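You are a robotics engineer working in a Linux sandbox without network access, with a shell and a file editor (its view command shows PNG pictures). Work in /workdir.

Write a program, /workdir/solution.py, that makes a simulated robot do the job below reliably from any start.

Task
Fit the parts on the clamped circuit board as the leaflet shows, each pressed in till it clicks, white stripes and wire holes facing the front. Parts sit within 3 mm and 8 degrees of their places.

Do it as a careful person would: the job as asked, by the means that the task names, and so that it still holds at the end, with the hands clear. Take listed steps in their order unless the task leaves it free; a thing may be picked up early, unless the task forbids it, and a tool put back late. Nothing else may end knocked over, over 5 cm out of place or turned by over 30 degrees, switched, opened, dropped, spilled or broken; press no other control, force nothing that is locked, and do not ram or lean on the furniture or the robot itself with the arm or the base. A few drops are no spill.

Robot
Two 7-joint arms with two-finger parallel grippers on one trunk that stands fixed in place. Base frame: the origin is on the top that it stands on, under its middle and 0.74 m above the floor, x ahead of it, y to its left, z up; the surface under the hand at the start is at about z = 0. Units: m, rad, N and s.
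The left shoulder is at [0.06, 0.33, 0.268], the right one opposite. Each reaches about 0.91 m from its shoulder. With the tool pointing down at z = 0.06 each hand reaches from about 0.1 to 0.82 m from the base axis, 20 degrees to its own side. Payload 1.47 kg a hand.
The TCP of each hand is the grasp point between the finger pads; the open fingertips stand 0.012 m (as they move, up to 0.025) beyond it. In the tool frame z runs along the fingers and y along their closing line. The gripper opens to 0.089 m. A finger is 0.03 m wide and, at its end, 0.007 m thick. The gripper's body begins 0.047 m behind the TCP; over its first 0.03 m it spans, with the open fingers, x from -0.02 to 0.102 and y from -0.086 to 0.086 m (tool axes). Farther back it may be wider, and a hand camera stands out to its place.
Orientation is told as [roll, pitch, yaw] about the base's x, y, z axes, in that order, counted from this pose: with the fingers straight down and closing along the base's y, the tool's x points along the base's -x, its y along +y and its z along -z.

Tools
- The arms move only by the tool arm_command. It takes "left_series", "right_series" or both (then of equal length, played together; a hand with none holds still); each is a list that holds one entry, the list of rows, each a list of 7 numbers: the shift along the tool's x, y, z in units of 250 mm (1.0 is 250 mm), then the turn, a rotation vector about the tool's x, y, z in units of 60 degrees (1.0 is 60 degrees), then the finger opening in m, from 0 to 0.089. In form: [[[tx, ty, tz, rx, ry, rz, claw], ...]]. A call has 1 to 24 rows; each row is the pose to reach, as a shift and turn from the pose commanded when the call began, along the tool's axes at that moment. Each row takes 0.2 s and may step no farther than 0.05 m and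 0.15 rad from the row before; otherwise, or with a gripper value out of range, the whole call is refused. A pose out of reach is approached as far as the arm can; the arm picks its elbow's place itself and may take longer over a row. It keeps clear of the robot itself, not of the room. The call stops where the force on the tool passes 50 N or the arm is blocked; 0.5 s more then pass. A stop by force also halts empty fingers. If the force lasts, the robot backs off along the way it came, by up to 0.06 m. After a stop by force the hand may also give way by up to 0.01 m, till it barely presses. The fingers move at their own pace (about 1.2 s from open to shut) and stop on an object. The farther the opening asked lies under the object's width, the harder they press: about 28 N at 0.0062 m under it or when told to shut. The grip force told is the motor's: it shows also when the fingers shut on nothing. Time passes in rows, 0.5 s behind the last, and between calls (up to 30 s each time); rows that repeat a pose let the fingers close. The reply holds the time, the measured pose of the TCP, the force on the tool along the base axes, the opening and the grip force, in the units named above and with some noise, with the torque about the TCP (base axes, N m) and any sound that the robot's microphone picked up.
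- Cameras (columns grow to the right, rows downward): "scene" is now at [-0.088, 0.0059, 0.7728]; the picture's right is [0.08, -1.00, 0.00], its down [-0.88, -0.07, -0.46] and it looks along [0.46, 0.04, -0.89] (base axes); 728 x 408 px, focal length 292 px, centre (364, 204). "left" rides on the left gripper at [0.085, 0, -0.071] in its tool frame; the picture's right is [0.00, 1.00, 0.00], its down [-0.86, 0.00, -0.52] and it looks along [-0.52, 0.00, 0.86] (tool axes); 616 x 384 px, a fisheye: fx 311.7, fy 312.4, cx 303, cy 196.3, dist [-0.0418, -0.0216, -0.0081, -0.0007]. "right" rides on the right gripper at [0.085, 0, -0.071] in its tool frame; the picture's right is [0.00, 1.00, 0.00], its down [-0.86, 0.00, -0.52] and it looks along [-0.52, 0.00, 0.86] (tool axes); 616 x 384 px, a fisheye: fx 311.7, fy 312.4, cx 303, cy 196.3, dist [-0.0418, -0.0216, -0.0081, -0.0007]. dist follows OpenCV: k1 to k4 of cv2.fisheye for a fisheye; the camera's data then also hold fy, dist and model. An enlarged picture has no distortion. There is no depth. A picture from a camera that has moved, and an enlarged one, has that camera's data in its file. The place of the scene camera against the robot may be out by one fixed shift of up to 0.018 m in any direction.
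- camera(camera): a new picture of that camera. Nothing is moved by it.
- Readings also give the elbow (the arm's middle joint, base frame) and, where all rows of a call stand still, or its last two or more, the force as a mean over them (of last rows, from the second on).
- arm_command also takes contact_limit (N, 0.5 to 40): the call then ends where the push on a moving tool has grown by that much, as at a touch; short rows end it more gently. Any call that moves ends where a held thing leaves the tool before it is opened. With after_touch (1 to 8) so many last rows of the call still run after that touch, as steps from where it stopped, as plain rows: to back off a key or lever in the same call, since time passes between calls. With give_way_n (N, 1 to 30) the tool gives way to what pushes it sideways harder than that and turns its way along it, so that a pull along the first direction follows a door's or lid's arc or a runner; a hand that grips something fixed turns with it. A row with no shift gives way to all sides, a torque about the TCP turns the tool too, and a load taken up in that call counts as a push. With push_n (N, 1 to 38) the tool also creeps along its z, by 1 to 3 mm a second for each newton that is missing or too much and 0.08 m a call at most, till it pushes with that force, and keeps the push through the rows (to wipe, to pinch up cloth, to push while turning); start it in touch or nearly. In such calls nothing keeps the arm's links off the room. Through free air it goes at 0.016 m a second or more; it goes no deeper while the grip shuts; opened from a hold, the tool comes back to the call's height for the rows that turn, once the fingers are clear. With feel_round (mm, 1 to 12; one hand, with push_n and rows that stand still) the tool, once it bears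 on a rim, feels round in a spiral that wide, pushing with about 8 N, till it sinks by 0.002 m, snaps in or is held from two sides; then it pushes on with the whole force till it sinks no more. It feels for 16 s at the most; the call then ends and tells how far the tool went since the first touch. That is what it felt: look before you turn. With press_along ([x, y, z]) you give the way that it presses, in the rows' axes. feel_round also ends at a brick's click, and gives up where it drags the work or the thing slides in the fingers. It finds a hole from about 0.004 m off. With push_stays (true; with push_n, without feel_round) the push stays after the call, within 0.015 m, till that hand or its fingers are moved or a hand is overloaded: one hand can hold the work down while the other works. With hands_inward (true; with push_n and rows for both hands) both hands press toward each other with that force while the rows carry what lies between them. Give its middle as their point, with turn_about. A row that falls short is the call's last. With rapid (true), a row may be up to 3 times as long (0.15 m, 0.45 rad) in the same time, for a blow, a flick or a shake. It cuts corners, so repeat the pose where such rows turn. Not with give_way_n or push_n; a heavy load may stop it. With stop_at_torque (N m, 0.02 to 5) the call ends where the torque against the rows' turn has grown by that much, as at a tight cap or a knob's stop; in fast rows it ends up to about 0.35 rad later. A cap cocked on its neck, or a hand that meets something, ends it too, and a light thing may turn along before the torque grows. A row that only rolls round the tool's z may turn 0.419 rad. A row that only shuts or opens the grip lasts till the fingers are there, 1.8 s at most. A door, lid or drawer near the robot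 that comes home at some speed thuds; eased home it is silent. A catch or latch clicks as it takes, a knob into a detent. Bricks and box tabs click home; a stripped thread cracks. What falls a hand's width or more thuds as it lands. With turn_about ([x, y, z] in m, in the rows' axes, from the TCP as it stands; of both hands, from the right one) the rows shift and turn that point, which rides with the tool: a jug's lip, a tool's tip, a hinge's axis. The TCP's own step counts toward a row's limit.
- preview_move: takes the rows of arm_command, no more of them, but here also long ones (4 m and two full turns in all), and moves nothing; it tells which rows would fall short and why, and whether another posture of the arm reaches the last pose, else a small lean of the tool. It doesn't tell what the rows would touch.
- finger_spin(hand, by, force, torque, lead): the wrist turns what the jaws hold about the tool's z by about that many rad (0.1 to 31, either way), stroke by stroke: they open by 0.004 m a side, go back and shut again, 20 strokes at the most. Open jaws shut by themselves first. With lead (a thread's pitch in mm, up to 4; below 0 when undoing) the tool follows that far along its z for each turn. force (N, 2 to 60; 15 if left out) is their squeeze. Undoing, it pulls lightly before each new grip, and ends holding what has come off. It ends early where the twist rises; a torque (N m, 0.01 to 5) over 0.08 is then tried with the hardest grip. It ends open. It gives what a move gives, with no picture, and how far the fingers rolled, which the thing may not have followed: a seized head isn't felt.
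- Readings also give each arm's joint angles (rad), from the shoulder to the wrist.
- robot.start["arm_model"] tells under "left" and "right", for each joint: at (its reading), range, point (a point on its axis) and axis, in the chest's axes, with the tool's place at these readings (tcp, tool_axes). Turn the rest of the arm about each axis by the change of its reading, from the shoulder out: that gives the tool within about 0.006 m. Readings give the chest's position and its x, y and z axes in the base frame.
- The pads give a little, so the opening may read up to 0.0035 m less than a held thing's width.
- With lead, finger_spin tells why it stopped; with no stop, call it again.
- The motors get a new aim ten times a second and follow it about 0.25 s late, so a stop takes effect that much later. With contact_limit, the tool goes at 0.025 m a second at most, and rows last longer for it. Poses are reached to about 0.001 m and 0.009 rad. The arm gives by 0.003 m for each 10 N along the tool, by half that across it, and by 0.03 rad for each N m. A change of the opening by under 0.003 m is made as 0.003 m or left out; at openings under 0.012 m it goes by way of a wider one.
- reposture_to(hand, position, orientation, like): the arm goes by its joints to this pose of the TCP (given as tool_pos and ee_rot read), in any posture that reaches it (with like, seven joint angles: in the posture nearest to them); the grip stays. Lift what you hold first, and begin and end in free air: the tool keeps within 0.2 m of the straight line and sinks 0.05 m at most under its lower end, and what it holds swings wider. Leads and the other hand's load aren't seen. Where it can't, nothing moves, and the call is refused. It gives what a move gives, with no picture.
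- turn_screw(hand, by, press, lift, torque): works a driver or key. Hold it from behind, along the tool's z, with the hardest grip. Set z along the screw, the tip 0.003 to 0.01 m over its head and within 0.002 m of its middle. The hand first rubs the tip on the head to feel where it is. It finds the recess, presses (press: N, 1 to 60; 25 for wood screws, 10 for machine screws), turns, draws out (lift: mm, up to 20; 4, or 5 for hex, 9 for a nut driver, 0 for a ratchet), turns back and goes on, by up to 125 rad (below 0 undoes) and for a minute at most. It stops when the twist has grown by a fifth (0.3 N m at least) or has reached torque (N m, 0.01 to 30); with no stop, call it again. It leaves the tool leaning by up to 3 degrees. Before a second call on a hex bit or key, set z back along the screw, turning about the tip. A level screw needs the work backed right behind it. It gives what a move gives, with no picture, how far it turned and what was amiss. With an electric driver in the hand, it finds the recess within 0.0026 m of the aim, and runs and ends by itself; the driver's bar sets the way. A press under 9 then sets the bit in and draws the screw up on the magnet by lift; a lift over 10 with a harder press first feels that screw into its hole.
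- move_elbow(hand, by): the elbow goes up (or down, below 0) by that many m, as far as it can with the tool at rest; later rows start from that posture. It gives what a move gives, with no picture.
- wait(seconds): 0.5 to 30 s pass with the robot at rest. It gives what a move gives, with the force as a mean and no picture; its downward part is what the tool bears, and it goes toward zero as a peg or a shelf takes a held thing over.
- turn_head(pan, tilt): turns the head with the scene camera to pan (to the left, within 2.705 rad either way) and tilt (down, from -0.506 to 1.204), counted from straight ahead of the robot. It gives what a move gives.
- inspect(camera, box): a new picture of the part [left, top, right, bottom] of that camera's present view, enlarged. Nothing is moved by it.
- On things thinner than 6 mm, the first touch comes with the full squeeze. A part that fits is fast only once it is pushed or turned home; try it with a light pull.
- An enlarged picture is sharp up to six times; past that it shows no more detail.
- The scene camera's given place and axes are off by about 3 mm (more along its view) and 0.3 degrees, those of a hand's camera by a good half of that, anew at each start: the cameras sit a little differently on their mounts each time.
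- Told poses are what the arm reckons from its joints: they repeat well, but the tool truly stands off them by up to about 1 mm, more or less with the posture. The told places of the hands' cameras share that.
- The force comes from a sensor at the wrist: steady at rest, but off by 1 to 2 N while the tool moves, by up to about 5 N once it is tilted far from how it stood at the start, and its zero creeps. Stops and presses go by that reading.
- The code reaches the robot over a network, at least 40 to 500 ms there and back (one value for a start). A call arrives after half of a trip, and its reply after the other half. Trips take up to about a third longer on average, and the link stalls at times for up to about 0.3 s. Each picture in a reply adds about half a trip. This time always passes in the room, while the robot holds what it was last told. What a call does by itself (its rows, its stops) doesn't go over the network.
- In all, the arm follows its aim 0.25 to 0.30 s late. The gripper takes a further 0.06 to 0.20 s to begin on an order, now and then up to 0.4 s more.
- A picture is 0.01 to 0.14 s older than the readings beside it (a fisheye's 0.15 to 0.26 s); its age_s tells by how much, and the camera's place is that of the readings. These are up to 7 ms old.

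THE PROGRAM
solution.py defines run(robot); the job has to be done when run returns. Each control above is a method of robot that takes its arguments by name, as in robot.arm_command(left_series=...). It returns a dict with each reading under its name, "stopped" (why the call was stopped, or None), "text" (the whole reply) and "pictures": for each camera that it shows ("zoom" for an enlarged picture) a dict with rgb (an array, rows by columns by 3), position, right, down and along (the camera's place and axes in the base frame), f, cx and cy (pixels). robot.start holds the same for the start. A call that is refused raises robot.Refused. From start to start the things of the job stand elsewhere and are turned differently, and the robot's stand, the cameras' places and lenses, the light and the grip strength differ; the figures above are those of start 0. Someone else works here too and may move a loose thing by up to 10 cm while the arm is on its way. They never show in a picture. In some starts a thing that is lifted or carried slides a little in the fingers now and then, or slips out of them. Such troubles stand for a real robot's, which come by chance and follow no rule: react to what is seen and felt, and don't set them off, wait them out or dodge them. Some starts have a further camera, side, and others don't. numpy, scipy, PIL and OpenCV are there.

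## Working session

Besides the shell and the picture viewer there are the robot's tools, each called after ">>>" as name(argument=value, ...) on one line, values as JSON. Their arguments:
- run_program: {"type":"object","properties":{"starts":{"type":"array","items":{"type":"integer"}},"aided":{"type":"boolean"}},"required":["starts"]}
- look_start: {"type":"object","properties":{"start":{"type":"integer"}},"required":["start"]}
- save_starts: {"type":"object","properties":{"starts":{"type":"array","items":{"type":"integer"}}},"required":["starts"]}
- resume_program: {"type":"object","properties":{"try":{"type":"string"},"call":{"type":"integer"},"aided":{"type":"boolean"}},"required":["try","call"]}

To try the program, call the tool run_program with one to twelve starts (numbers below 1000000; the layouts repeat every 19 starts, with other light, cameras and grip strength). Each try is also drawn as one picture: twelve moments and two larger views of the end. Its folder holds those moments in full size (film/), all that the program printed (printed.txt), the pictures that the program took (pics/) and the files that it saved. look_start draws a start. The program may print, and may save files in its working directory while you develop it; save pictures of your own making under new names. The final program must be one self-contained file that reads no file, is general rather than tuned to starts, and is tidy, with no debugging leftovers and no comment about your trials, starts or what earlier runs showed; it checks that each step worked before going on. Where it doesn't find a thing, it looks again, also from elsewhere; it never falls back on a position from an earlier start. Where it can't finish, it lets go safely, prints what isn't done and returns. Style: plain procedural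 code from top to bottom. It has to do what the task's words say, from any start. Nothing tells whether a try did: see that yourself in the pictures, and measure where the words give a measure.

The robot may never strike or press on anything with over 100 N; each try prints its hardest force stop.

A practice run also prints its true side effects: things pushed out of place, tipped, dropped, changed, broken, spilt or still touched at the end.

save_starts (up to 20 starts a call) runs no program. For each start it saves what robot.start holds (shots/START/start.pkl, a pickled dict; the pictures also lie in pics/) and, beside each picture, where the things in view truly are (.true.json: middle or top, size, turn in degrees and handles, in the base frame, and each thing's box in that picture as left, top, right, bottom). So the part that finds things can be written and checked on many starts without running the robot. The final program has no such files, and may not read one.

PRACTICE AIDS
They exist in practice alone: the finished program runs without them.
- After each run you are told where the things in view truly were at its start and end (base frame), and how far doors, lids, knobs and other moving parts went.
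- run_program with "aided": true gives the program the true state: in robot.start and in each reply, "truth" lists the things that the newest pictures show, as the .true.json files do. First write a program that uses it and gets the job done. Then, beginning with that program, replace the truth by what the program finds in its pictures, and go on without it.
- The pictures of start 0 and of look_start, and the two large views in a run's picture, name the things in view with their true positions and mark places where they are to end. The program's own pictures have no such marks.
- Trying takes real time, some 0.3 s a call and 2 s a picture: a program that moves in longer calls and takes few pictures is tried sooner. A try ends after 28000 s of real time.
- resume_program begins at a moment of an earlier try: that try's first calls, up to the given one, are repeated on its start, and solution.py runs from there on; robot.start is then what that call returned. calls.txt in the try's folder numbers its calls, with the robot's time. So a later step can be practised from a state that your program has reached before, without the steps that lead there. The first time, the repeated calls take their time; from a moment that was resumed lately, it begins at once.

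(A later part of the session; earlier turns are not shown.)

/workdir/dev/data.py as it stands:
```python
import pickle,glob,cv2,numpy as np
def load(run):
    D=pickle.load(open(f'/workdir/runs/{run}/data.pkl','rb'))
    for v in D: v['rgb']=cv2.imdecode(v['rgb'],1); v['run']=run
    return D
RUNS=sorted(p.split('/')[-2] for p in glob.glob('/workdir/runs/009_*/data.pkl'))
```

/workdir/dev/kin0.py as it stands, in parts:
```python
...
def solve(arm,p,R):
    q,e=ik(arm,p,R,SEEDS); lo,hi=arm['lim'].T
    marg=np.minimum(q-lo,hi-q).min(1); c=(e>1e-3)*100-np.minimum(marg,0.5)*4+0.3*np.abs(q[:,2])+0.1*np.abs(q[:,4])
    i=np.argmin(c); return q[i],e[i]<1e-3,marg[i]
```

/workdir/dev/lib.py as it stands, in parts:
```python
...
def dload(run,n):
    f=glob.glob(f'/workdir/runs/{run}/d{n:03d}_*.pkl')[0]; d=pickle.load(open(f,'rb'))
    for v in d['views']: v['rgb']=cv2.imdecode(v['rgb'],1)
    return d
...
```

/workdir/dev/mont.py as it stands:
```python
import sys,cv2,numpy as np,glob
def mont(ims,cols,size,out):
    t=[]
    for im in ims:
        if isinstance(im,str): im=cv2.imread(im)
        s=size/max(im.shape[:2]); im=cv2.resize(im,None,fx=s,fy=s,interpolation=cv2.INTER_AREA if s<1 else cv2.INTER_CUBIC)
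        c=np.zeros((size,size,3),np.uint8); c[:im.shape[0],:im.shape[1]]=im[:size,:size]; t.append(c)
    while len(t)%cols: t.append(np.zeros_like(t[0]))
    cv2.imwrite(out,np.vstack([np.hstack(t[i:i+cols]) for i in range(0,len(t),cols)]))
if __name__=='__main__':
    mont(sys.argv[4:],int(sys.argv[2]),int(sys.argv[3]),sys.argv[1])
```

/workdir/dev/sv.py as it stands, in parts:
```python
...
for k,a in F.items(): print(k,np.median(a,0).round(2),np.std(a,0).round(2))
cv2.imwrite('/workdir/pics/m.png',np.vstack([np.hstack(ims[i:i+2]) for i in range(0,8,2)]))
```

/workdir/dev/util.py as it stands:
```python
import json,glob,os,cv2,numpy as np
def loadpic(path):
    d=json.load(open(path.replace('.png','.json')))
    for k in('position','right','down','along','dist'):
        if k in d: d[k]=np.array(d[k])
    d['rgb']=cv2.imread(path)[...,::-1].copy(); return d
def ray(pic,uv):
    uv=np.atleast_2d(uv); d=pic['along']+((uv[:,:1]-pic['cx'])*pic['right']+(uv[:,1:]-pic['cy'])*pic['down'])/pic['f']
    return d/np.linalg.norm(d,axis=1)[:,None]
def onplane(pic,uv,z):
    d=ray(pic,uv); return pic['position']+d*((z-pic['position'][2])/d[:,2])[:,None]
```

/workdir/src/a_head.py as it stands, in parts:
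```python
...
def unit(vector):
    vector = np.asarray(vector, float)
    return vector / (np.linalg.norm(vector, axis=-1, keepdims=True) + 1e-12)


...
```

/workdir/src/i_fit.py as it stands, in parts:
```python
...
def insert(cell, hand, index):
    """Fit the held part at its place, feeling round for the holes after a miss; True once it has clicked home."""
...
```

>>> run_program(starts=[66,73,70,62,67,60,58,63,61,69,75,64])

```text
start 66: the program ran to its end; ended at 1255 s after 858 calls; force stops 0; side effects: none; picture: runs/038_start66/film.png
truly, at the start (base frame, m): mains terminal middle [0.386, 0.36, 0.007], turned 147.0 degrees; film capacitor middle [0.264, -0.084, 0.006], turned 112.0 degrees; ring choke middle [0.453, 0.107, 0.013], turned 97.0 degrees; dimming module middle [0.486, -0.153, 0.008], turned 120.0 degrees; bulk capacitor middle [0.081, 0.227, 0.011], turned -2.0 degrees; bulk capacitor middle [0.464, -0.015, 0.016], turned -19.0 degrees; power transformer middle [0.566, -0.425, 0.017], turned -71.0 degrees; transistor cooler middle [0.568, 0.264, 0.008], turned -117.0 degrees; output capacitor middle [0.391, -0.417, 0.008], turned -176.0 degrees; output capacitor middle [0.5, -0.11, 0.008], turned -169.0 degrees; output terminal middle [0.528, -0.261, 0.007], turned -63.0 degrees; right kitting block middle [0.37, -0.33, 0.006], turned -90.0 degrees; left kitting block middle [0.37, 0.23, 0.006], turned -90.0 degrees; leaflet middle [0.638, 0.005, 0.133], turned -91.0 degrees; board carton middle [0.71, -0.55, 0.06], turned -86.0 degrees
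truly, at the end (base frame, m): mains terminal middle [0.346, 0.042, 0.03], turned -90.0 degrees; film capacitor middle [0.408, 0.042, 0.031], turned -90.0 degrees; ring choke middle [0.408, -0.004, 0.035], turned -90.0 degrees; dimming module middle [0.35, -0.004, 0.03], turned -90.0 degrees; bulk capacitor middle [0.41, -0.047, 0.039], turned -90.0 degrees; bulk capacitor middle [0.352, -0.047, 0.039], turned -90.0 degrees; power transformer middle [0.406, -0.097, 0.036], turned -90.0 degrees; transistor cooler middle [0.346, -0.097, 0.036], turned -90.0 degrees; output capacitor middle [0.42, -0.146, 0.034], turned -90.0 degrees; output capacitor middle [0.384, -0.146, 0.034], turned -90.0 degrees; output terminal middle [0.346, -0.146, 0.03], turned -90.0 degrees
All parts are fitted and clicked home.

start 73: the program ran to its end; ended at 1841 s after 1060 calls; force stops 0; side effects: none; picture: runs/038_start73/film.png
truly, at the start (base frame, m): mains terminal middle [0.501, 0.263, 0.007], turned -28.0 degrees; film capacitor middle [0.334, -0.454, 0.006], turned -79.0 degrees; ring choke middle [0.081, 0.21, 0.009], turned -53.0 degrees; dimming module middle [0.113, -0.178, 0.008], turned -104.0 degrees; bulk capacitor middle [0.095, 0.148, 0.011], turned -102.0 degrees; bulk capacitor middle [0.152, 0.179, 0.011], turned -164.0 degrees; power transformer middle [0.436, -0.195, 0.019], turned 33.0 degrees; transistor cooler middle [0.427, -0.066, 0.008], turned -119.0 degrees; output capacitor middle [0.301, -0.36, 0.008], turned -85.0 degrees; output capacitor middle [0.455, -0.27, 0.008], turned 89.0 degrees; output terminal middle [0.186, -0.411, 0.007], turned 80.0 degrees; leaflet middle [0.606, -0.021, 0.133], turned -82.0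 degrees; left kitting block middle [0.32, 0.28, 0.006], turned -90.0 degrees; right kitting block middle [0.343, -0.279, 0.006], turned -98.0 degrees; board carton middle [0.66, -0.5, 0.06], turned -86.0 degrees
truly, at the end (base frame, m): mains terminal middle [0.296, 0.092, 0.03], turned -90.0 degrees; film capacitor middle [0.358, 0.092, 0.031], turned -90.0 degrees; ring choke middle [0.358, 0.046, 0.035], turned -90.0 degrees; dimming module middle [0.3, 0.046, 0.03], turned -90.0 degrees; bulk capacitor middle [0.36, 0.002, 0.039], turned -90.0 degrees; bulk capacitor middle [0.302, 0.003, 0.039], turned -90.0 degrees; power transformer middle [0.356, -0.047, 0.036], turned -90.0 degrees; transistor cooler middle [0.296, -0.047, 0.036], turned -89.0 degrees; output capacitor middle [0.37, -0.096, 0.034], turned -90.0 degrees; output capacitor middle [0.334, -0.096, 0.034], turned -90.0 degrees; output terminal middle [0.296, -0.096, 0.03], turned -90.0 degrees
All parts are fitted and clicked home.

start 70: the program ran to its end; ended at 1298 s after 897 calls; force stops 0; side effects: none; picture: runs/038_start70/film.png
truly, at the start (base frame, m): mains terminal middle [0.45, 0.017, 0.007], turned -57.0 degrees; film capacitor middle [0.466, -0.282, 0.006], turned 161.0 degrees; ring choke middle [0.431, 0.455, 0.009], turned -58.0 degrees; dimming module middle [0.18, -0.099, 0.008], turned 38.0 degrees; bulk capacitor middle [0.465, 0.17, 0.011], turned 136.0 degrees; bulk capacitor middle [0.118, 0.166, 0.011], turned -40.0 degrees; power transformer middle [0.162, -0.337, 0.017], turned -49.0 degrees; transistor cooler middle [0.189, 0.04, 0.008], turned -178.0 degrees; output capacitor middle [0.219, -0.012, 0.008], turned 70.0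 degrees; output capacitor middle [0.231, -0.324, 0.008], turned -39.0 degrees; output terminal middle [0.497, -0.15, 0.007], turned -76.0 degrees; leaflet middle [0.609, 0.114, 0.133], turned -91.0 degrees; right kitting block middle [0.32, -0.23, 0.006], turned -90.0 degrees; left kitting block middle [0.32, 0.33, 0.006], turned -90.0 degrees; board carton middle [0.66, -0.45, 0.06], turned -86.0 degrees
truly, at the end (base frame, m): mains terminal middle [0.296, 0.142, 0.03], turned -90.0 degrees; film capacitor middle [0.358, 0.142, 0.031], turned -90.0 degrees; ring choke middle [0.358, 0.096, 0.035], turned -90.0 degrees; dimming module middle [0.3, 0.096, 0.03], turned -90.0 degrees; bulk capacitor middle [0.36, 0.052, 0.039], turned -90.0 degrees; bulk capacitor middle [0.302, 0.052, 0.039], turned -90.0 degrees; power transformer middle [0.356, 0.003, 0.036], turned -90.0 degrees; transistor cooler middle [0.296, 0.003, 0.036], turned -90.0 degrees; output capacitor middle [0.37, -0.046, 0.034], turned -90.0 degrees; output capacitor middle [0.334, -0.046, 0.034], turned -90.0 degrees; output terminal middle [0.296, -0.046, 0.03], turned -90.0 degrees
All parts are fitted and clicked home.

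start 62: the program ran to its end; ended at 2031 s after 1147 calls; force stops 0; side effects: none; picture: runs/038_start62/film.png
truly, at the start (base frame, m): mains terminal middle [0.133, 0.23, 0.007], turned -90.0 degrees; film capacitor middle [0.052, -0.22, 0.006], turned -92.0 degrees; ring choke middle [0.362, 0.231, 0.013], turned 32.0 degrees; dimming module middle [0.239, -0.31, 0.008], turned 51.0 degrees; bulk capacitor middle [0.407, 0.313, 0.011], turned -170.0 degrees; bulk capacitor middle [0.135, 0.102, 0.011], turned -9.0 degrees; power transformer middle [0.317, -0.061, 0.019], turned 136.0 degrees; transistor cooler middle [0.413, 0.444, 0.008], turned -151.0 degrees; output capacitor middle [0.393, -0.248, 0.008], turned -109.0 degrees; output capacitor middle [0.41, 0.088, 0.008], turned -173.0 degrees; output terminal middle [0.371, 0.129, 0.007], turned -39.0 degrees; leaflet middle [0.557, 0.166, 0.133], turned -92.0 degrees; left kitting block middle [0.27, 0.38, 0.006], turned -90.0 degrees; right kitting block middle [0.27, -0.18, 0.006], turned -90.0 degrees
truly, at the end (base frame, m): mains terminal middle [0.246, 0.192, 0.03], turned -90.0 degrees; film capacitor middle [0.308, 0.192, 0.031], turned -90.0 degrees; ring choke middle [0.308, 0.146, 0.035], turned -91.0 degrees; dimming module middle [0.25, 0.146, 0.03], turned -90.0 degrees; bulk capacitor middle [0.407, 0.313, 0.011], turned -170.0 degrees; bulk capacitor middle [0.31, 0.102, 0.039], turned -90.0 degrees; power transformer middle [0.306, 0.053, 0.036], turned -90.0 degrees; transistor cooler middle [0.246, 0.053, 0.036], turned -90.0 degrees; output capacitor middle [0.284, 0.004, 0.034], turned -90.0 degrees; output capacitor middle [0.32, 0.004, 0.034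], turned -90.0 degrees; output terminal middle [0.246, 0.004, 0.03], turned -90.0 degrees; left kitting block middle [0.27, 0.38, 0.006], turned -90.0 degrees; leaflet middle [0.557, 0.166, 0.133], turned -92.0 degrees; emptied bin middle [0.605, 0.62, 0.038], turned -93.0 degrees
ABORTED wall time

start 67: the program ran to its end; ended at 1536 s after 1002 calls; force stops 0; side effects: none; picture: runs/038_start67/film.png
truly, at the start (base frame, m): mains terminal middle [0.189, 0.129, 0.007], turned -134.0 degrees; film capacitor middle [0.458, -0.226, 0.006], turned 23.0 degrees; ring choke middle [0.328, 0.391, 0.012], turned 174.0 degrees; dimming module middle [0.199, -0.013, 0.008], turned 97.0 degrees; bulk capacitor middle [0.191, 0.201, 0.011], turned 106.0 degrees; bulk capacitor middle [0.47, 0.144, 0.011], turned -176.0 degrees; power transformer middle [0.347, -0.402, 0.017], turned -139.0 degrees; transistor cooler middle [0.416, 0.509, 0.008], turned -36.0 degrees; output capacitor middle [0.468, -0.091, 0.008], turned 0.0 degrees; output capacitor middle [0.224, -0.135, 0.008], turned 166.0 degrees; output terminal middle [0.078, -0.235, 0.007], turned 155.0 degrees; leaflet middle [0.613, 0.04, 0.133], turned -103.0 degrees; right kitting block middle [0.32, -0.23, 0.006], turned -90.0 degrees; left kitting block middle [0.353, 0.301, 0.006], turned -86.0 degrees; board carton middle [0.66, -0.45, 0.06], turned -86.0 degrees
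truly, at the end (base frame, m): mains terminal middle [0.296, 0.142, 0.03], turned -90.0 degrees; film capacitor middle [0.358, 0.142, 0.031], turned -90.0 degrees; ring choke middle [0.358, 0.096, 0.035], turned -90.0 degrees; dimming module middle [0.3, 0.096, 0.03], turned -90.0 degrees; bulk capacitor middle [0.36, 0.052, 0.039], turned -90.0 degrees; bulk capacitor middle [0.302, 0.052, 0.039], turned -90.0 degrees; power transformer middle [0.356, 0.003, 0.036], turned -90.0 degrees; transistor cooler middle [0.296, 0.003, 0.036], turned -90.0 degrees; output capacitor middle [0.334, -0.046, 0.034], turned -90.0 degrees; output capacitor middle [0.37, -0.046, 0.034], turned -90.0 degrees; output terminal middle [0.296, -0.046, 0.03], turned -90.0 degrees
All parts are fitted and clicked home.

start 60: the program ran to its end; ended at 1218 s after 785 calls; force stops 0; side effects: none; picture: runs/038_start60/film.png
truly, at the start (base frame, m): mains terminal middle [0.162, 0.021, 0.007], turned 16.0 degrees; film capacitor middle [0.258, -0.473, 0.006], turned -115.0 degrees; ring choke middle [0.416, 0.283, 0.009], turned -41.0 degrees; dimming module middle [0.496, -0.363, 0.008], turned 7.0 degrees; bulk capacitor middle [0.119, -0.07, 0.011], turned 144.0 degrees; bulk capacitor middle [0.391, 0.085, 0.011], turned 2.0 degrees; power transformer middle [0.394, -0.204, 0.017], turned 34.0 degrees; transistor cooler middle [0.397, -0.072, 0.008], turned -86.0 degrees; output capacitor middle [0.156, -0.054, 0.008], turned -177.0 degrees; output capacitor middle [0.364, -0.153, 0.008], turned 130.0 degrees; output terminal middle [0.319, -0.459, 0.007], turned 47.0 degrees; leaflet middle [0.548, 0.0, 0.133], turned -86.0 degrees; right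 kitting block middle [0.27, -0.33, 0.006], turned -90.0 degrees; board carton middle [0.61, -0.55, 0.06], turned -86.0 degrees; left kitting block middle [0.27, 0.23, 0.006], turned -90.0 degrees
truly, at the end (base frame, m): mains terminal middle [0.246, 0.042, 0.03], turned -90.0 degrees; film capacitor middle [0.308, 0.042, 0.031], turned -90.0 degrees; ring choke middle [0.308, -0.004, 0.035], turned -90.0 degrees; dimming module middle [0.25, -0.004, 0.03], turned -90.0 degrees; bulk capacitor middle [0.252, -0.048, 0.039], turned -90.0 degrees; bulk capacitor middle [0.31, -0.048, 0.039], turned -90.0 degrees; power transformer middle [0.306, -0.097, 0.036], turned -90.0 degrees; transistor cooler middle [0.246, -0.097, 0.036], turned -90.0 degrees; output capacitor middle [0.284, -0.146, 0.034], turned -90.0 degrees; output capacitor middle [0.32, -0.146, 0.034], turned -90.0 degrees; output terminal middle [0.246, -0.146, 0.03], turned -90.0 degrees; right kitting block middle [0.27, -0.33, 0.006], turned -90.0 degrees
All parts are fitted and clicked home.

start 58: the program ran to its end; ended at 2105 s after 1110 calls; force stops 0; side effects: db bulk0 is still touched; picture: runs/038_start58/film.png
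truly, at the start (base frame, m): mains terminal middle [0.182, 0.307, 0.007], turned 16.0 degrees; film capacitor middle [0.339, 0.004, 0.014], turned -171.0 degrees; ring choke middle [0.386, 0.326, 0.009], turned 165.0 degrees; dimming module middle [0.154, -0.02, 0.008], turned 43.0 degrees; bulk capacitor middle [0.272, 0.283, 0.011], turned -112.0 degrees; bulk capacitor middle [0.385, 0.586, 0.011], turned 99.0 degrees; power transformer middle [0.154, 0.133, 0.017], turned -39.0 degrees; transistor cooler middle [0.222, 0.174, 0.008], turned -33.0 degrees; output capacitor middle [0.269, 0.0, 0.008], turned 11.0 degrees; output capacitor middle [0.257, -0.159, 0.008], turned 86.0 degrees; output terminal middle [0.108, -0.163, 0.007], turned 63.0 degrees; leaflet middle [0.613, 0.046, 0.133], turned -88.0 degrees; right kitting block middle [0.37, -0.13, 0.006], turned -90.0 degrees; left kitting block middle [0.37, 0.43, 0.006], turned -90.0 degrees
truly, at the end (base frame, m): mains terminal middle [0.346, 0.242, 0.03], turned -90.0 degrees; film capacitor middle [0.408, 0.242, 0.031], turned -90.0 degrees; ring choke middle [0.408, 0.196, 0.035], turned -90.0 degrees; dimming module middle [0.35, 0.196, 0.03], turned -90.0 degrees; bulk capacitor middle [0.247, 0.007, 0.107], turned -46.0 degrees; bulk capacitor middle [0.385, 0.586, 0.011], turned 99.0 degrees; power transformer middle [0.406, 0.103, 0.036], turned -90.0 degrees; transistor cooler middle [0.346, 0.103, 0.036], turned -89.0 degrees; output capacitor middle [0.384, 0.055, 0.034], turned -90.0 degrees; output capacitor middle [0.42, 0.054, 0.034], turned -90.0 degrees; output terminal middle [0.346, 0.054, 0.03], turned -90.0 degrees; right kitting block middle [0.37, -0.13, 0.006], turned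 -90.0 degrees; leaflet middle [0.636, 0.083, 0.133], turned -82.0 degrees; board carton middle [0.697, -0.332, 0.06], turned -92.0 degrees; left kitting block middle [0.37, 0.43, 0.006], turned -90.0 degrees
ABORTED wall time

start 63: the program ran to its end; ended at 1400 s after 943 calls; force stops 0; side effects: none; picture: runs/038_start63/film.png
truly, at the start (base frame, m): mains terminal middle [0.458, 0.03, 0.007], turned 93.0 degrees; film capacitor middle [0.45, -0.398, 0.006], turned -106.0 degrees; ring choke middle [0.391, 0.4, 0.015], turned -65.0 degrees; dimming module middle [0.28, -0.145, 0.016], turned 73.0 degrees; bulk capacitor middle [0.553, 0.156, 0.011], turned 91.0 degrees; bulk capacitor middle [0.406, 0.119, 0.017], turned 3.0 degrees; power transformer middle [0.471, -0.295, 0.017], turned 55.0 degrees; transistor cooler middle [0.431, 0.2, 0.008], turned 78.0 degrees; output capacitor middle [0.237, -0.386, 0.008], turned -28.0 degrees; output capacitor middle [0.201, -0.248, 0.008], turned -122.0 degrees; output terminal middle [0.188, -0.039, 0.007], turned -146.0 degrees; right kitting block middle [0.32, -0.267, 0.006], turned -87.0 degrees; leaflet middle [0.613, -0.095, 0.133], turned -91.0 degrees; left kitting block middle [0.298, 0.316, 0.006], turned -91.0 degrees
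truly, at the end (base frame, m): mains terminal middle [0.296, 0.092, 0.03], turned -91.0 degrees; film capacitor middle [0.358, 0.092, 0.031], turned -90.0 degrees; ring choke middle [0.358, 0.046, 0.035], turned -90.0 degrees; dimming module middle [0.3, 0.046, 0.03], turned -90.0 degrees; bulk capacitor middle [0.36, 0.002, 0.039], turned -90.0 degrees; bulk capacitor middle [0.302, 0.002, 0.039], turned -90.0 degrees; power transformer middle [0.356, -0.047, 0.036], turned -90.0 degrees; transistor cooler middle [0.296, -0.047, 0.036], turned -90.0 degrees; output capacitor middle [0.334, -0.096, 0.034], turned -90.0 degrees; output capacitor middle [0.37, -0.096, 0.034], turned -90.0 degrees; output terminal middle [0.296, -0.096, 0.03], turned -91.0 degrees
All parts are fitted and clicked home.

start 61: the program ran to its end; ended at 1675 s after 1161 calls; force stops 0; side effects: none; picture: runs/038_start61/film.png
truly, at the start (base frame, m): mains terminal middle [0.281, 0.133, 0.007], turned -177.0 degrees; film capacitor middle [0.284, 0.068, 0.006], turned 100.0 degrees; ring choke middle [0.198, 0.268, 0.009], turned 132.0 degrees; dimming module middle [0.118, -0.091, 0.008], turned 124.0 degrees; bulk capacitor middle [0.532, 0.426, 0.011], turned 139.0 degrees; bulk capacitor middle [0.13, 0.419, 0.011], turned 6.0 degrees; power transformer middle [0.226, 0.074, 0.017], turned 63.0 degrees; transistor cooler middle [0.208, 0.185, 0.008], turned -162.0 degrees; output capacitor middle [0.509, -0.239, 0.008], turned -41.0 degrees; output capacitor middle [0.249, -0.219, 0.008], turned 78.0 degrees; output terminal middle [0.491, -0.026, 0.007], turned 46.0 degrees; right kitting block middle [0.37, -0.13, 0.006], turned -90.0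 degrees; left kitting block middle [0.37, 0.43, 0.006], turned -90.0 degrees; leaflet middle [0.675, 0.153, 0.133], turned -95.0 degrees; board carton middle [0.71, -0.35, 0.06], turned -86.0 degrees
truly, at the end (base frame, m): mains terminal middle [0.346, 0.242, 0.03], turned -90.0 degrees; film capacitor middle [0.408, 0.242, 0.031], turned -90.0 degrees; ring choke middle [0.069, 0.011, 0.009], turned -67.0 degrees; dimming module middle [0.35, 0.196, 0.03], turned -90.0 degrees; bulk capacitor middle [0.532, 0.426, 0.011], turned 139.0 degrees; bulk capacitor middle [0.13, 0.419, 0.011], turned 6.0 degrees; power transformer middle [0.226, 0.074, 0.017], turned 63.0 degrees; transistor cooler middle [0.208, 0.185, 0.008], turned -162.0 degrees; output capacitor middle [0.384, 0.054, 0.034], turned -90.0 degrees; output capacitor middle [0.42, 0.054, 0.034], turned -90.0 degrees; output terminal middle [0.346, 0.054, 0.03], turned -90.0 degrees; left kitting block middle [0.37, 0.43, 0.006], turned -90.0 degrees
Not done: ring choke, transistor cooler, transformer, bulk capacitor, bulk capacitor not fitted.

start 69: the program ran to its end; ended at 1227 s after 818 calls; force stops 0; side effects: none; picture: runs/038_start69/film.png
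truly, at the start (base frame, m): mains terminal middle [0.169, 0.231, 0.007], turned 119.0 degrees; film capacitor middle [0.279, 0.095, 0.006], turned -147.0 degrees; ring choke middle [0.191, 0.371, 0.009], turned -152.0 degrees; dimming module middle [0.331, 0.006, 0.016], turned -109.0 degrees; bulk capacitor middle [0.509, 0.157, 0.011], turned 48.0 degrees; bulk capacitor middle [0.516, 0.291, 0.011], turned 50.0 degrees; power transformer middle [0.457, -0.285, 0.017], turned -64.0 degrees; transistor cooler middle [0.218, 0.17, 0.008], turned 30.0 degrees; output capacitor middle [0.527, -0.083, 0.008], turned 43.0 degrees; output capacitor middle [0.486, -0.229, 0.008], turned 36.0 degrees; output terminal middle [0.192, 0.031, 0.007], turned -127.0 degrees; right kitting block middle [0.37, -0.13, 0.006], turned -90.0 degrees; leaflet middle [0.665, 0.154, 0.133], turned -89.0 degrees; left kitting block middle [0.37, 0.43, 0.006], turned -90.0 degrees; board carton middle [0.71, -0.35, 0.06], turned -86.0 degrees
truly, at the end (base frame, m): mains terminal middle [0.346, 0.242, 0.03], turned -90.0 degrees; film capacitor middle [0.408, 0.242, 0.031], turned -90.0 degrees; ring choke middle [0.408, 0.196, 0.035], turned -90.0 degrees; dimming module middle [0.35, 0.196, 0.03], turned -90.0 degrees; bulk capacitor middle [0.41, 0.152, 0.039], turned -90.0 degrees; bulk capacitor middle [0.352, 0.152, 0.039], turned -90.0 degrees; power transformer middle [0.406, 0.103, 0.036], turned -90.0 degrees; transistor cooler middle [0.346, 0.103, 0.036], turned -90.0 degrees; output capacitor middle [0.384, 0.054, 0.034], turned -90.0 degrees; output capacitor middle [0.42, 0.054, 0.034], turned -90.0 degrees; output terminal middle [0.346, 0.054, 0.03], turned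 -90.0 degrees; left kitting block middle [0.37, 0.43, 0.006], turned -90.0 degrees
All parts are fitted and clicked home.

start 75: the program ran to its end; ended at 1459 s after 867 calls; force stops 0; side effects: none; picture: runs/038_start75/film.png
truly, at the start (base frame, m): mains terminal middle [0.388, 0.371, 0.007], turned 21.0 degrees; film capacitor middle [0.278, -0.034, 0.006], turned 166.0 degrees; ring choke middle [0.484, 0.059, 0.009], turned -72.0 degrees; dimming module middle [0.105, -0.191, 0.008], turned -52.0 degrees; bulk capacitor middle [0.22, -0.011, 0.011], turned -28.0 degrees; bulk capacitor middle [0.224, 0.221, 0.011], turned 90.0 degrees; power transformer middle [0.185, -0.421, 0.017], turned -60.0 degrees; transistor cooler middle [0.132, 0.191, 0.008], turned 160.0 degrees; output capacitor middle [0.51, -0.295, 0.008], turned 68.0 degrees; output capacitor middle [0.284, -0.139, 0.008], turned 73.0 degrees; output terminal middle [0.498, -0.166, 0.007], turned -37.0 degrees; right kitting block middle [0.37, -0.33, 0.006], turned -90.0 degrees; leaflet middle [0.649, -0.008, 0.133], turned -88.0 degrees; left kitting block middle [0.37, 0.23, 0.006], turned -90.0 degrees
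truly, at the end (base frame, m): mains terminal middle [0.346, 0.042, 0.03], turned -90.0 degrees; film capacitor middle [0.408, 0.042, 0.031], turned -90.0 degrees; ring choke middle [0.408, -0.004, 0.035], turned -90.0 degrees; dimming module middle [0.35, -0.004, 0.03], turned -90.0 degrees; bulk capacitor middle [0.41, -0.048, 0.039], turned -90.0 degrees; bulk capacitor middle [0.352, -0.048, 0.039], turned -90.0 degrees; power transformer middle [0.406, -0.097, 0.036], turned -90.0 degrees; transistor cooler middle [0.346, -0.097, 0.036], turned -90.0 degrees; output capacitor middle [0.42, -0.146, 0.034], turned -90.0 degrees; output capacitor middle [0.384, -0.146, 0.034], turned -90.0 degrees; output terminal middle [0.346, -0.146, 0.03], turned -90.0 degrees
All parts are fitted and clicked home.

start 64: the program ran to its end; ended at 1830 s after 1128 calls; force stops 0; side effects: none; picture: runs/038_start64/film.png
truly, at the start (base frame, m): mains terminal middle [0.515, 0.052, 0.007], turned 114.0 degrees; film capacitor middle [0.239, -0.099, 0.006], turned 158.0 degrees; ring choke middle [0.154, 0.255, 0.009], turned -69.0 degrees; dimming module middle [0.164, -0.227, 0.008], turned 146.0 degrees; bulk capacitor middle [0.225, 0.302, 0.011], turned 45.0 degrees; bulk capacitor middle [0.461, 0.23, 0.027], turned -44.0 degrees; power transformer middle [0.627, -0.298, 0.017], turned 38.0 degrees; transistor cooler middle [0.532, 0.253, 0.008], turned 90.0 degrees; output capacitor middle [0.212, -0.189, 0.008], turned -75.0 degrees; output capacitor middle [0.306, -0.221, 0.008], turned 57.0 degrees; output terminal middle [0.49, -0.402, 0.007], turned 84.0 degrees; left kitting block middle [0.37, 0.23, 0.006], turned -90.0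 degrees; leaflet middle [0.656, -0.018, 0.133], turned -87.0 degrees; right kitting block middle [0.359, -0.326, 0.006], turned -89.0 degrees
truly, at the end (base frame, m): mains terminal middle [0.346, 0.042, 0.03], turned -90.0 degrees; film capacitor middle [0.408, 0.042, 0.031], turned -90.0 degrees; ring choke middle [0.408, -0.004, 0.035], turned -91.0 degrees; dimming module middle [0.35, -0.004, 0.03], turned -90.0 degrees; bulk capacitor middle [0.41, -0.048, 0.039], turned -90.0 degrees; bulk capacitor middle [0.352, -0.048, 0.039], turned -90.0 degrees; power transformer middle [0.406, -0.097, 0.036], turned -90.0 degrees; transistor cooler middle [0.346, -0.097, 0.036], turned -91.0 degrees; output capacitor middle [0.384, -0.146, 0.034], turned -90.0 degrees; output capacitor middle [0.42, -0.146, 0.034], turned -90.0 degrees; output terminal middle [0.346, -0.146, 0.03], turned -90.0 degrees
All parts are fitted and clicked home.
```

```bash
cd /workdir && cp -r src keep/v038 && for s in 66 73 70 62 67 60 58 63 61 69 75 64; do echo "$s: $(grep '=====' runs/038_start$s/log.txt | awk '{for(i=1;i<=NF;i++) if($i=="t") printf "%d ", $(i+1)}') | lost $(grep -c LOST runs/038_start$s/log.txt) put $(grep -c 'put down' runs/038_start$s/log.txt) maps $(grep -c ' map ' runs/038_start$s/log.txt) spirals $(grep -c ' felt ' runs/038_start$s/log.txt) tips $(grep -c 'hop tips' runs/038_start$s/log.txt) ref $(grep -c 'refused' runs/038_start$s/log.txt)"; done; ./lg 038_start61 | sed -n '/===== 6 /,$p' | grep -v "slipped\|skewed\|rolled\| aim\| step\|^ \[" | cut -c1-170 | head -70
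```

```text
66: 39 123 240 333 420 520 607 695 810 1020 1140  | lost 0 put 5 maps 1 spirals 2 tips 0 ref 0
73: 52 158 297 439 544 685 824 1244 1391 1617 1713  | lost 0 put 6 maps 3 spirals 3 tips 0 ref 1
70: 40 118 197 290 371 449 587 666 754 868 955  | lost 0 put 4 maps 4 spirals 0 tips 1 ref 0
62: 48 467 563 759 1031 1143 1225 1371 1856 1913 1995  | lost 1 put 9 maps 4 spirals 0 tips 0 ref 1
67: 45 123 246 319 400 486 700 805 1185 1239 1427  | lost 2 put 3 maps 6 spirals 0 tips 0 ref 1
60: 45 127 217 305 431 561 708 827 917 1017 1108  | lost 0 put 4 maps 1 spirals 2 tips 0 ref 0
58: 57 469 625 718 824 984 1085 1291 1741 2035  | lost 1 put 7 maps 6 spirals 3 tips 1 ref 0
63: 38 172 247 386 467 594 735 976 1071 1130 1221  | lost 3 put 4 maps 5 spirals 1 tips 0 ref 0
61: 43 139 318 395 628 803 925  | lost 3 put 5 maps 11 spirals 0 tips 0 ref 0
69: 44 168 251 423 572 640 725 883 974 1030 1118  | lost 0 put 3 maps 2 spirals 1 tips 0 ref 0
75: 50 152 251 390 488 592 690 787 964 1243 1335  | lost 0 put 4 maps 1 spirals 2 tips 0 ref 0
64: 47 148 238 377 468 552 647 816 947 1396 1492  | lost 0 put 7 maps 1 spirals 4 tips 0 ref 0
622 ===== 6 ring choke t 925.9 wall 1199
629 examine d051 ring choke [0.33 0.17 0.036] -> None -99
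635 examine d052 ring choke [0.395 0.195 0.036] -> None -99
641 examine d053 ring choke [0.323 0.2 0.036] -> None -99
647 examine d054 ring choke [0.407 0.261 0.036] -> None -99
653 examine d055 ring choke [0.382 0.229 0.036] -> None -99
659 examine d056 ring choke [0.42 0.091 0.036] -> None -99
665 examine d057 ring choke [0.402 0.246 0.036] -> None -99
671 examine d058 ring choke [0.379 0.288 0.018] -> None -99
677 examine d059 ring choke [0.38 0.014 0.018] -> None -99
702 map d060 
710 examine d061 ring choke [0.199 0.269 0.012] -> ring choke 74 [0.198 0.268 0.008] tilt 98
710 plan ring choke {'merit': (0.474), 'tips': ([0.197, 0.266, 0.015]), 'width': (0.024), 'opening': (0.038), 'role': 'anyhow', 'hand': 'left', 'stuck': False}
714 last look d062 left 75.0 [-0.5 -0. 0. ] [ 0. -0. 0.1]
716 close in None [0.4 0. 0.2]
717 grip left ring choke 0.024 0.024 28.1
718 load [[-0.1 0.1 -0.4 ]
721 put down left [0.237 0.577 0.031]
730 examine d063 ring choke [0.22 0.56 0.012] -> ring choke 44 [0.219 0.56 0.017] tilt 1
730 plan ring choke {'merit': (3.106), 'tips': ([0.219, 0.56 , 0.014]), 'width': (0.024), 'opening': (0.038), 'role': 'top', 'hand': 'left', 'stuck': False}
734 last look d064 left 35.0 [-0.2 -1.4 0. ] [ 0. -0. -0.1]
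736 close in None [0.5 0.4 0.4]
737 grip left ring choke 0.024 0.024 27.8
738 load [[-0.2 -0.3 -0.5 ]
743 in hand d065 left 29.0 [-3.2 0. 2.9] [ -0. -15.4 0. ]
748 in hand d066 left 30.0 [ 0. -0. 0.1] [-0. -0.1 0. ]
756 depth ring choke -5.311
761 in hand d067 left 27.0 [-2.4 -0. 6.6] [ -0. -16.8 0. ]
766 in hand d068 left 28.0 [0.1 0. 0.2] [-0. -1. 0.]
773 depth ring choke -5.153
778 in hand d069 left 30.0 [-2.9 -0.1 3.2] [ 0. -0.4 0. ]
781 in hand d070 left 30.0 [0. 0. 0.1] [-0. -0.1 0. ]
789 depth ring choke -4.483
795 put down left [ 0.214 -0.02 0.035]
804 examine d071 ring choke [ 0.2 -0.02 0.012] -> ring choke 83 [ 0.216 -0.02 0.009] tilt 98
804 plan ring choke {'merit': (2.571), 'tips': ([ 0.196, -0.02 , 0.006]), 'width': (0.028), 'opening': (0.042), 'role': 'foot', 'hand': 'left', 'stuck': False}
808 last look d072 left 107.0 [-0.3 -0. -0. ] [ 0. -0. 0.]
810 close in None [-0.5 -0.2 -0.3]
811 grip left ring choke 0.028 0.027 28.3
812 load [[-0.3 0. 0. ]
815 swing left [0.247 0.014 0.107] [0.437 0.238 0.001 2.485 1.174 1.352 1.598] 1185.0 stopped (left hand): the held thing left the tool; the commanded pose is now the mea
815 no way left [ 0.738 -0.01 0.009 2.447 0.66 1.173 1.237] [0.437 0.238 0.001 2.485 1.174 1.352 1.598]
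815 LOST left ring choke [0.211 0.024 0.123]
842 map d073 
848 examine d074 ring choke [0.076 0.014 0.012] -> ring choke 3 [0.068 0.012 0.01 ] tilt 97
856 examine d075 ring choke [0.416 0.195 0.036] -> None -99
880 map d076 
888 examine d077 ring choke [0.623 0.642 0.012] -> ring choke 25 [0.626 0.633 0.024] tilt 15
888 plan ring choke {'merit': (1.924), 'tips': ([0.621, 0.633, 0.022]), 'width': (0.024), 'opening': (0.038), 'role': 'anyhow', 'hand': 'left', 'stuck': False}
894 last look d078 left -1.0 [ 0.7 -1.7 -0. ] [0. 0.1 0.2]
902 examine d079 ring choke [0.626 0.633 0.024] -> ring choke 17 [0.628 0.634 0.034] tilt 25
925 map d080 
931 examine d081 ring choke [0.42 0.093 0.036] -> None -99
939 examine d082 ring choke [0.53 0.423 0.012] -> None -99
939 examine NOVIEW ring choke [ 0.739 -0.061 0.012] -> None -99
945 examine d083 ring choke [0.127 0.416 0.012] -> None -99
951 examine d084 ring choke [0.379 0.288 0.018] -> None -99
957 examine d085 ring choke [0.38 0.014 0.018] -> None -99
982 map d086 
988 examine d087 ring choke [0.227 0.073 0.012] -> None -99
994 examine d088 ring choke [0.208 0.185 0.012] -> None -99
1002 examine d089 ring choke [0.379 0.235 0.036] -> ring choke 17 [0.346 0.241 0.045] tilt 10
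1008 examine d090 ring choke [0.379 0.151 0.036] -> None -99
1014 examine d091 ring choke [0.38 0.067 0.036] -> None -99
1039 map d092 
1047 examine d093 ring choke [0.416 0.195 0.036] -> None -99
1071 map d094 
1077 examine d095 ring choke [0.076 0.014 0.012] -> None -99
1102 map d096 
1108 examine d097 ring choke [0.42 0.089 0.036] -> None -99
```

```bash
cd /workdir && cat > dev/strip.py <<'E'
import sys,cv2,glob,numpy as np
run,h=sys.argv[1],int(sys.argv[2]); ims=[]
for n in sys.argv[3:]:
    f=glob.glob(f'/workdir/runs/{run}/d{int(n):03d}_*.jpg')[0]; im=cv2.imread(f); im=cv2.resize(im,(im.shape[1]*h//im.shape[0],h),interpolation=cv2.INTER_AREA)
    cv2.putText(im,n,(4,h-6),0,.6,(255,255,255),2); ims.append(im)
rows,cur=[],[]
for im in ims:
    if sum(i.shape[1] for i in cur)+im.shape[1]>1500 and cur: rows.append(cur); cur=[]
    cur.append(im)
rows.append(cur); rows=[np.hstack(r) for r in rows]; W=max(r.shape[1] for r in rows)
cv2.imwrite('/workdir/pics/m.png',np.vstack([np.pad(r,((0,0),(0,W-r.shape[1]),(0,0))) for r in rows]))
E
python dev/strip.py 038_start61 360 63 64 65 67 69 74 95 73
```

```text
(no output)
```

View /workdir/pics/m.png

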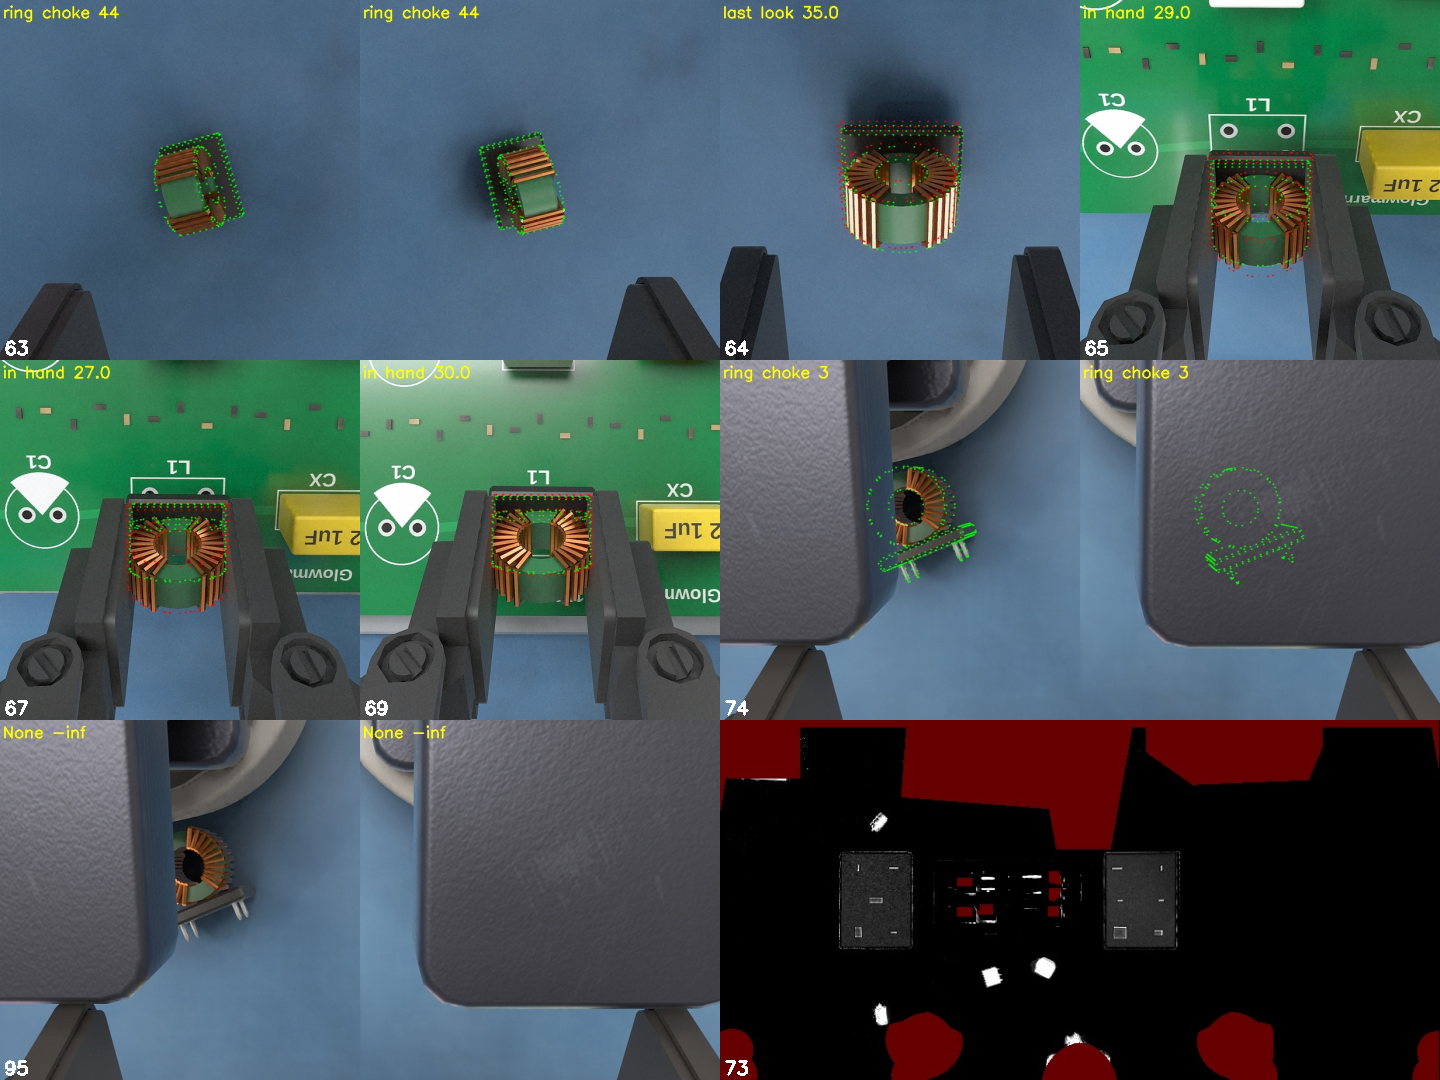

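```bash
cd /workdir && sed -n '843,848p' runs/038_start61/trace.txt | cut -c1-200; ls runs/038_start61/pics | sed -n '1,16p' | tr '\n' ' '; python - <<'E'
import sys; sys.path.insert(0,'/workdir/dev')
from lib import *
d=dload('038_start61',74)
for v in d['views']: print(v['camera'],v['at'],v['axes'].T,v['f'],v['rgb'].shape)
fs=sorted(glob.glob('/workdir/runs/038_start61/pics/*zoom*.png'))[:8]
ims=[cv2.resize(cv2.imread(f),(480,480)) for f in fs[1:7]]
cv2.imwrite('/workdir/pics/m.png',np.vstack([np.hstack(ims[:3]),np.hstack(ims[3:])]))
E
```

```text
843 w1572 t1224.7 reposture_to | r p[93.7, 59.3, 102.6] F[-1.2, 0.4, 0.3] w88.8 g0.0 
844 w1573 t1225.8 wait seconds=0.5 | l p[100.6, 661.1, 218.5] F[-0.8, -0.4, -0.6] w88.8 g0.1 | r p[94.2, 59.2, 102.9] F[-1.1, 0.5, 0.1] w88.8 g0.0 
845 w1574 tNone inspect camera=right 
846 w1575 t1227.2 arm_command r3x[-0.4, -90.4, 0.5, -0.1, 0.1, -0.1, 89.0] | r p[94.3, -31.7, 101.8] F[-1.0, 0.6, 0.1] w88.8 g0.1 
847 w1576 t1228.3 wait seconds=0.5 | l p[100.7, 661.1, 218.5] F[-0.7, -0.3, -0.6] w88.8 g0.1 | r p[94.3, -31.6, 101.8] F[-0.9, 0.4, 0.2] w88.8 g0.1 
848 w1577 tNone inspect camera=right 
000_left.json 000_left.png 000_right.json 000_right.png 000_scene.json 000_scene.png 009_scene.json 009_scene.png 010_zoom.json 010_zoom.png 013_zoom.json 013_zoom.png 017_zoom.json 017_zoom.png 020_zoom.json 020_zoom.png right [0.038 0.058 0.198] [[ 0.001  1.    -0.002]
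 [ 0.981 -0.     0.191]
 [ 0.191 -0.003 -0.981]] 1019.0 (616, 616, 3)
right [ 0.038 -0.033  0.197] [[-0.     1.     0.   ]
 [ 0.981  0.     0.192]
 [ 0.192  0.001 -0.981]] 1010.5 (616, 616, 3)
```

View /workdir/pics/m.png

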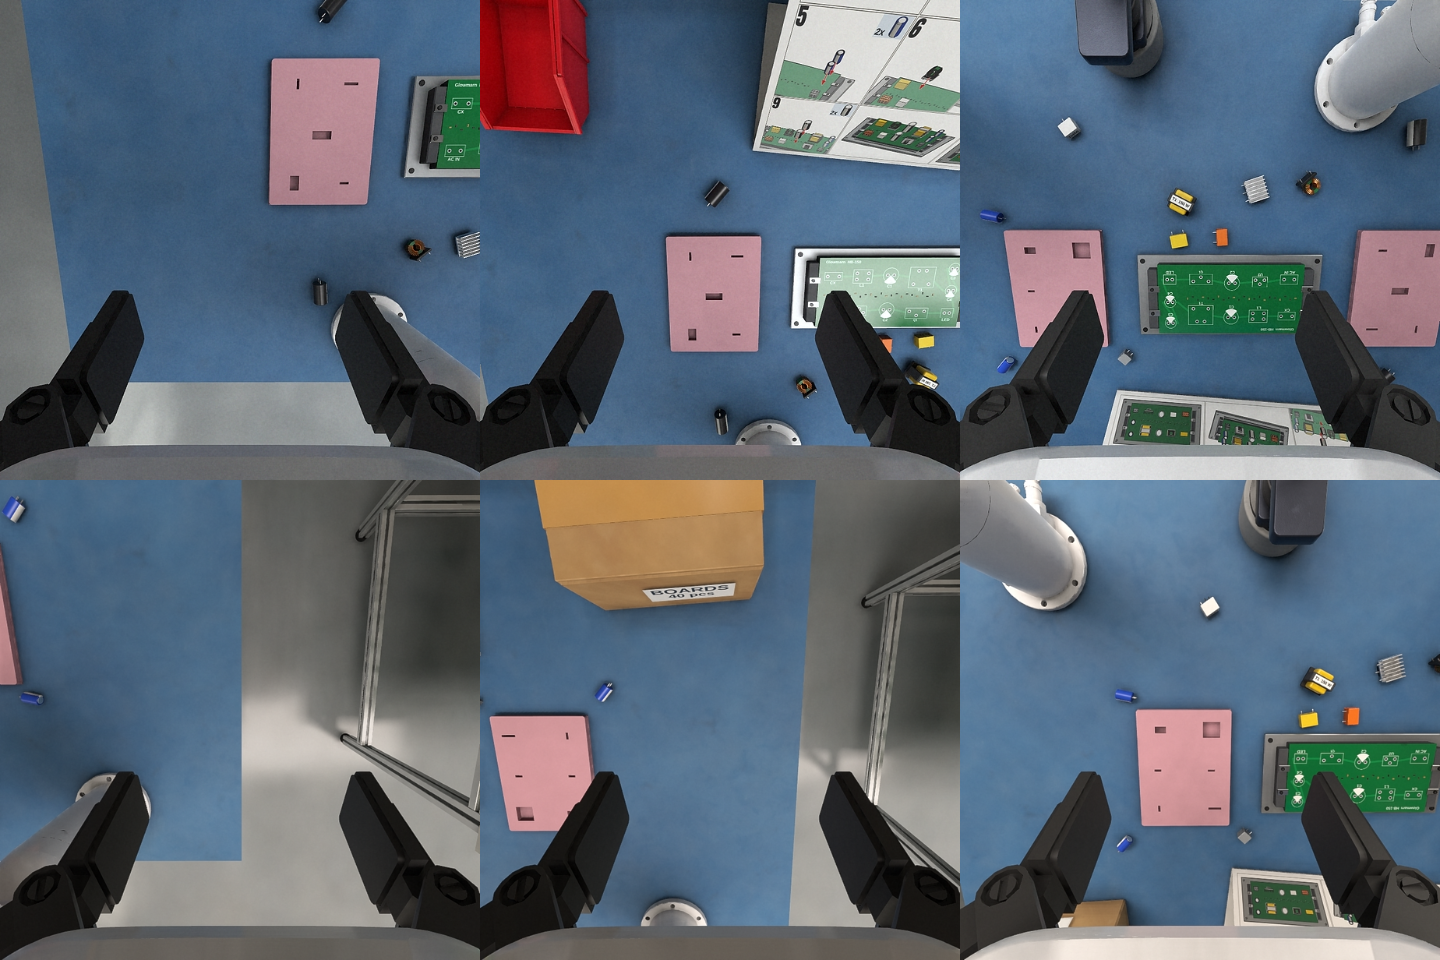

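```bash
cd /workdir && python - <<'E'
import sys,json; sys.path.insert(0,'/workdir/dev')
from lib import *
fs=sorted(glob.glob('/workdir/runs/038_start61/pics/*zoom*.png'))[:8]
def ray(f,px):
    j=json.load(open(f[:-4]+'.json')); n=cv2.imread(f).shape[0]; p=np.array(px)*n/480
    A=np.stack([j['right'],j['down'],j['along']],1); return np.array(j['position']),unit(A@[(p[0]-j['cx'])/j['f'],(p[1]-j['cy'])/j['f'],1])
def tri(*rs):
    M=sum(np.eye(3)-np.outer(d,d) for o,d in rs); b=sum((np.eye(3)-np.outer(d,d))@o for o,d in rs); return np.linalg.solve(M,b)
print(tri(ray(fs[3],(119,56)),ray(fs[6],(313,58))), tri(ray(fs[3],(170,56)),ray(fs[6],(364,58))))
ims=[cv2.resize(cv2.imread(f),(1440,1440),interpolation=cv2.INTER_CUBIC)[:300,x:x+400] for f,x in((fs[3],300),(fs[6],790))]
im=np.hstack(ims); im=((im/255.)**.6*255).astype(np.uint8)
sc=cv2.imread('/workdir/runs/038_start61/pics/009_scene.png')[258:408,264:464]; sc=((cv2.resize(sc,(400,300))/255.)**.6*255).astype(np.uint8)
cv2.imwrite('/workdir/pics/m.png',np.hstack([im,sc]))
E
```

```text
[ 0.075 -0.026  0.11 ] [0.075 0.028 0.111]
```

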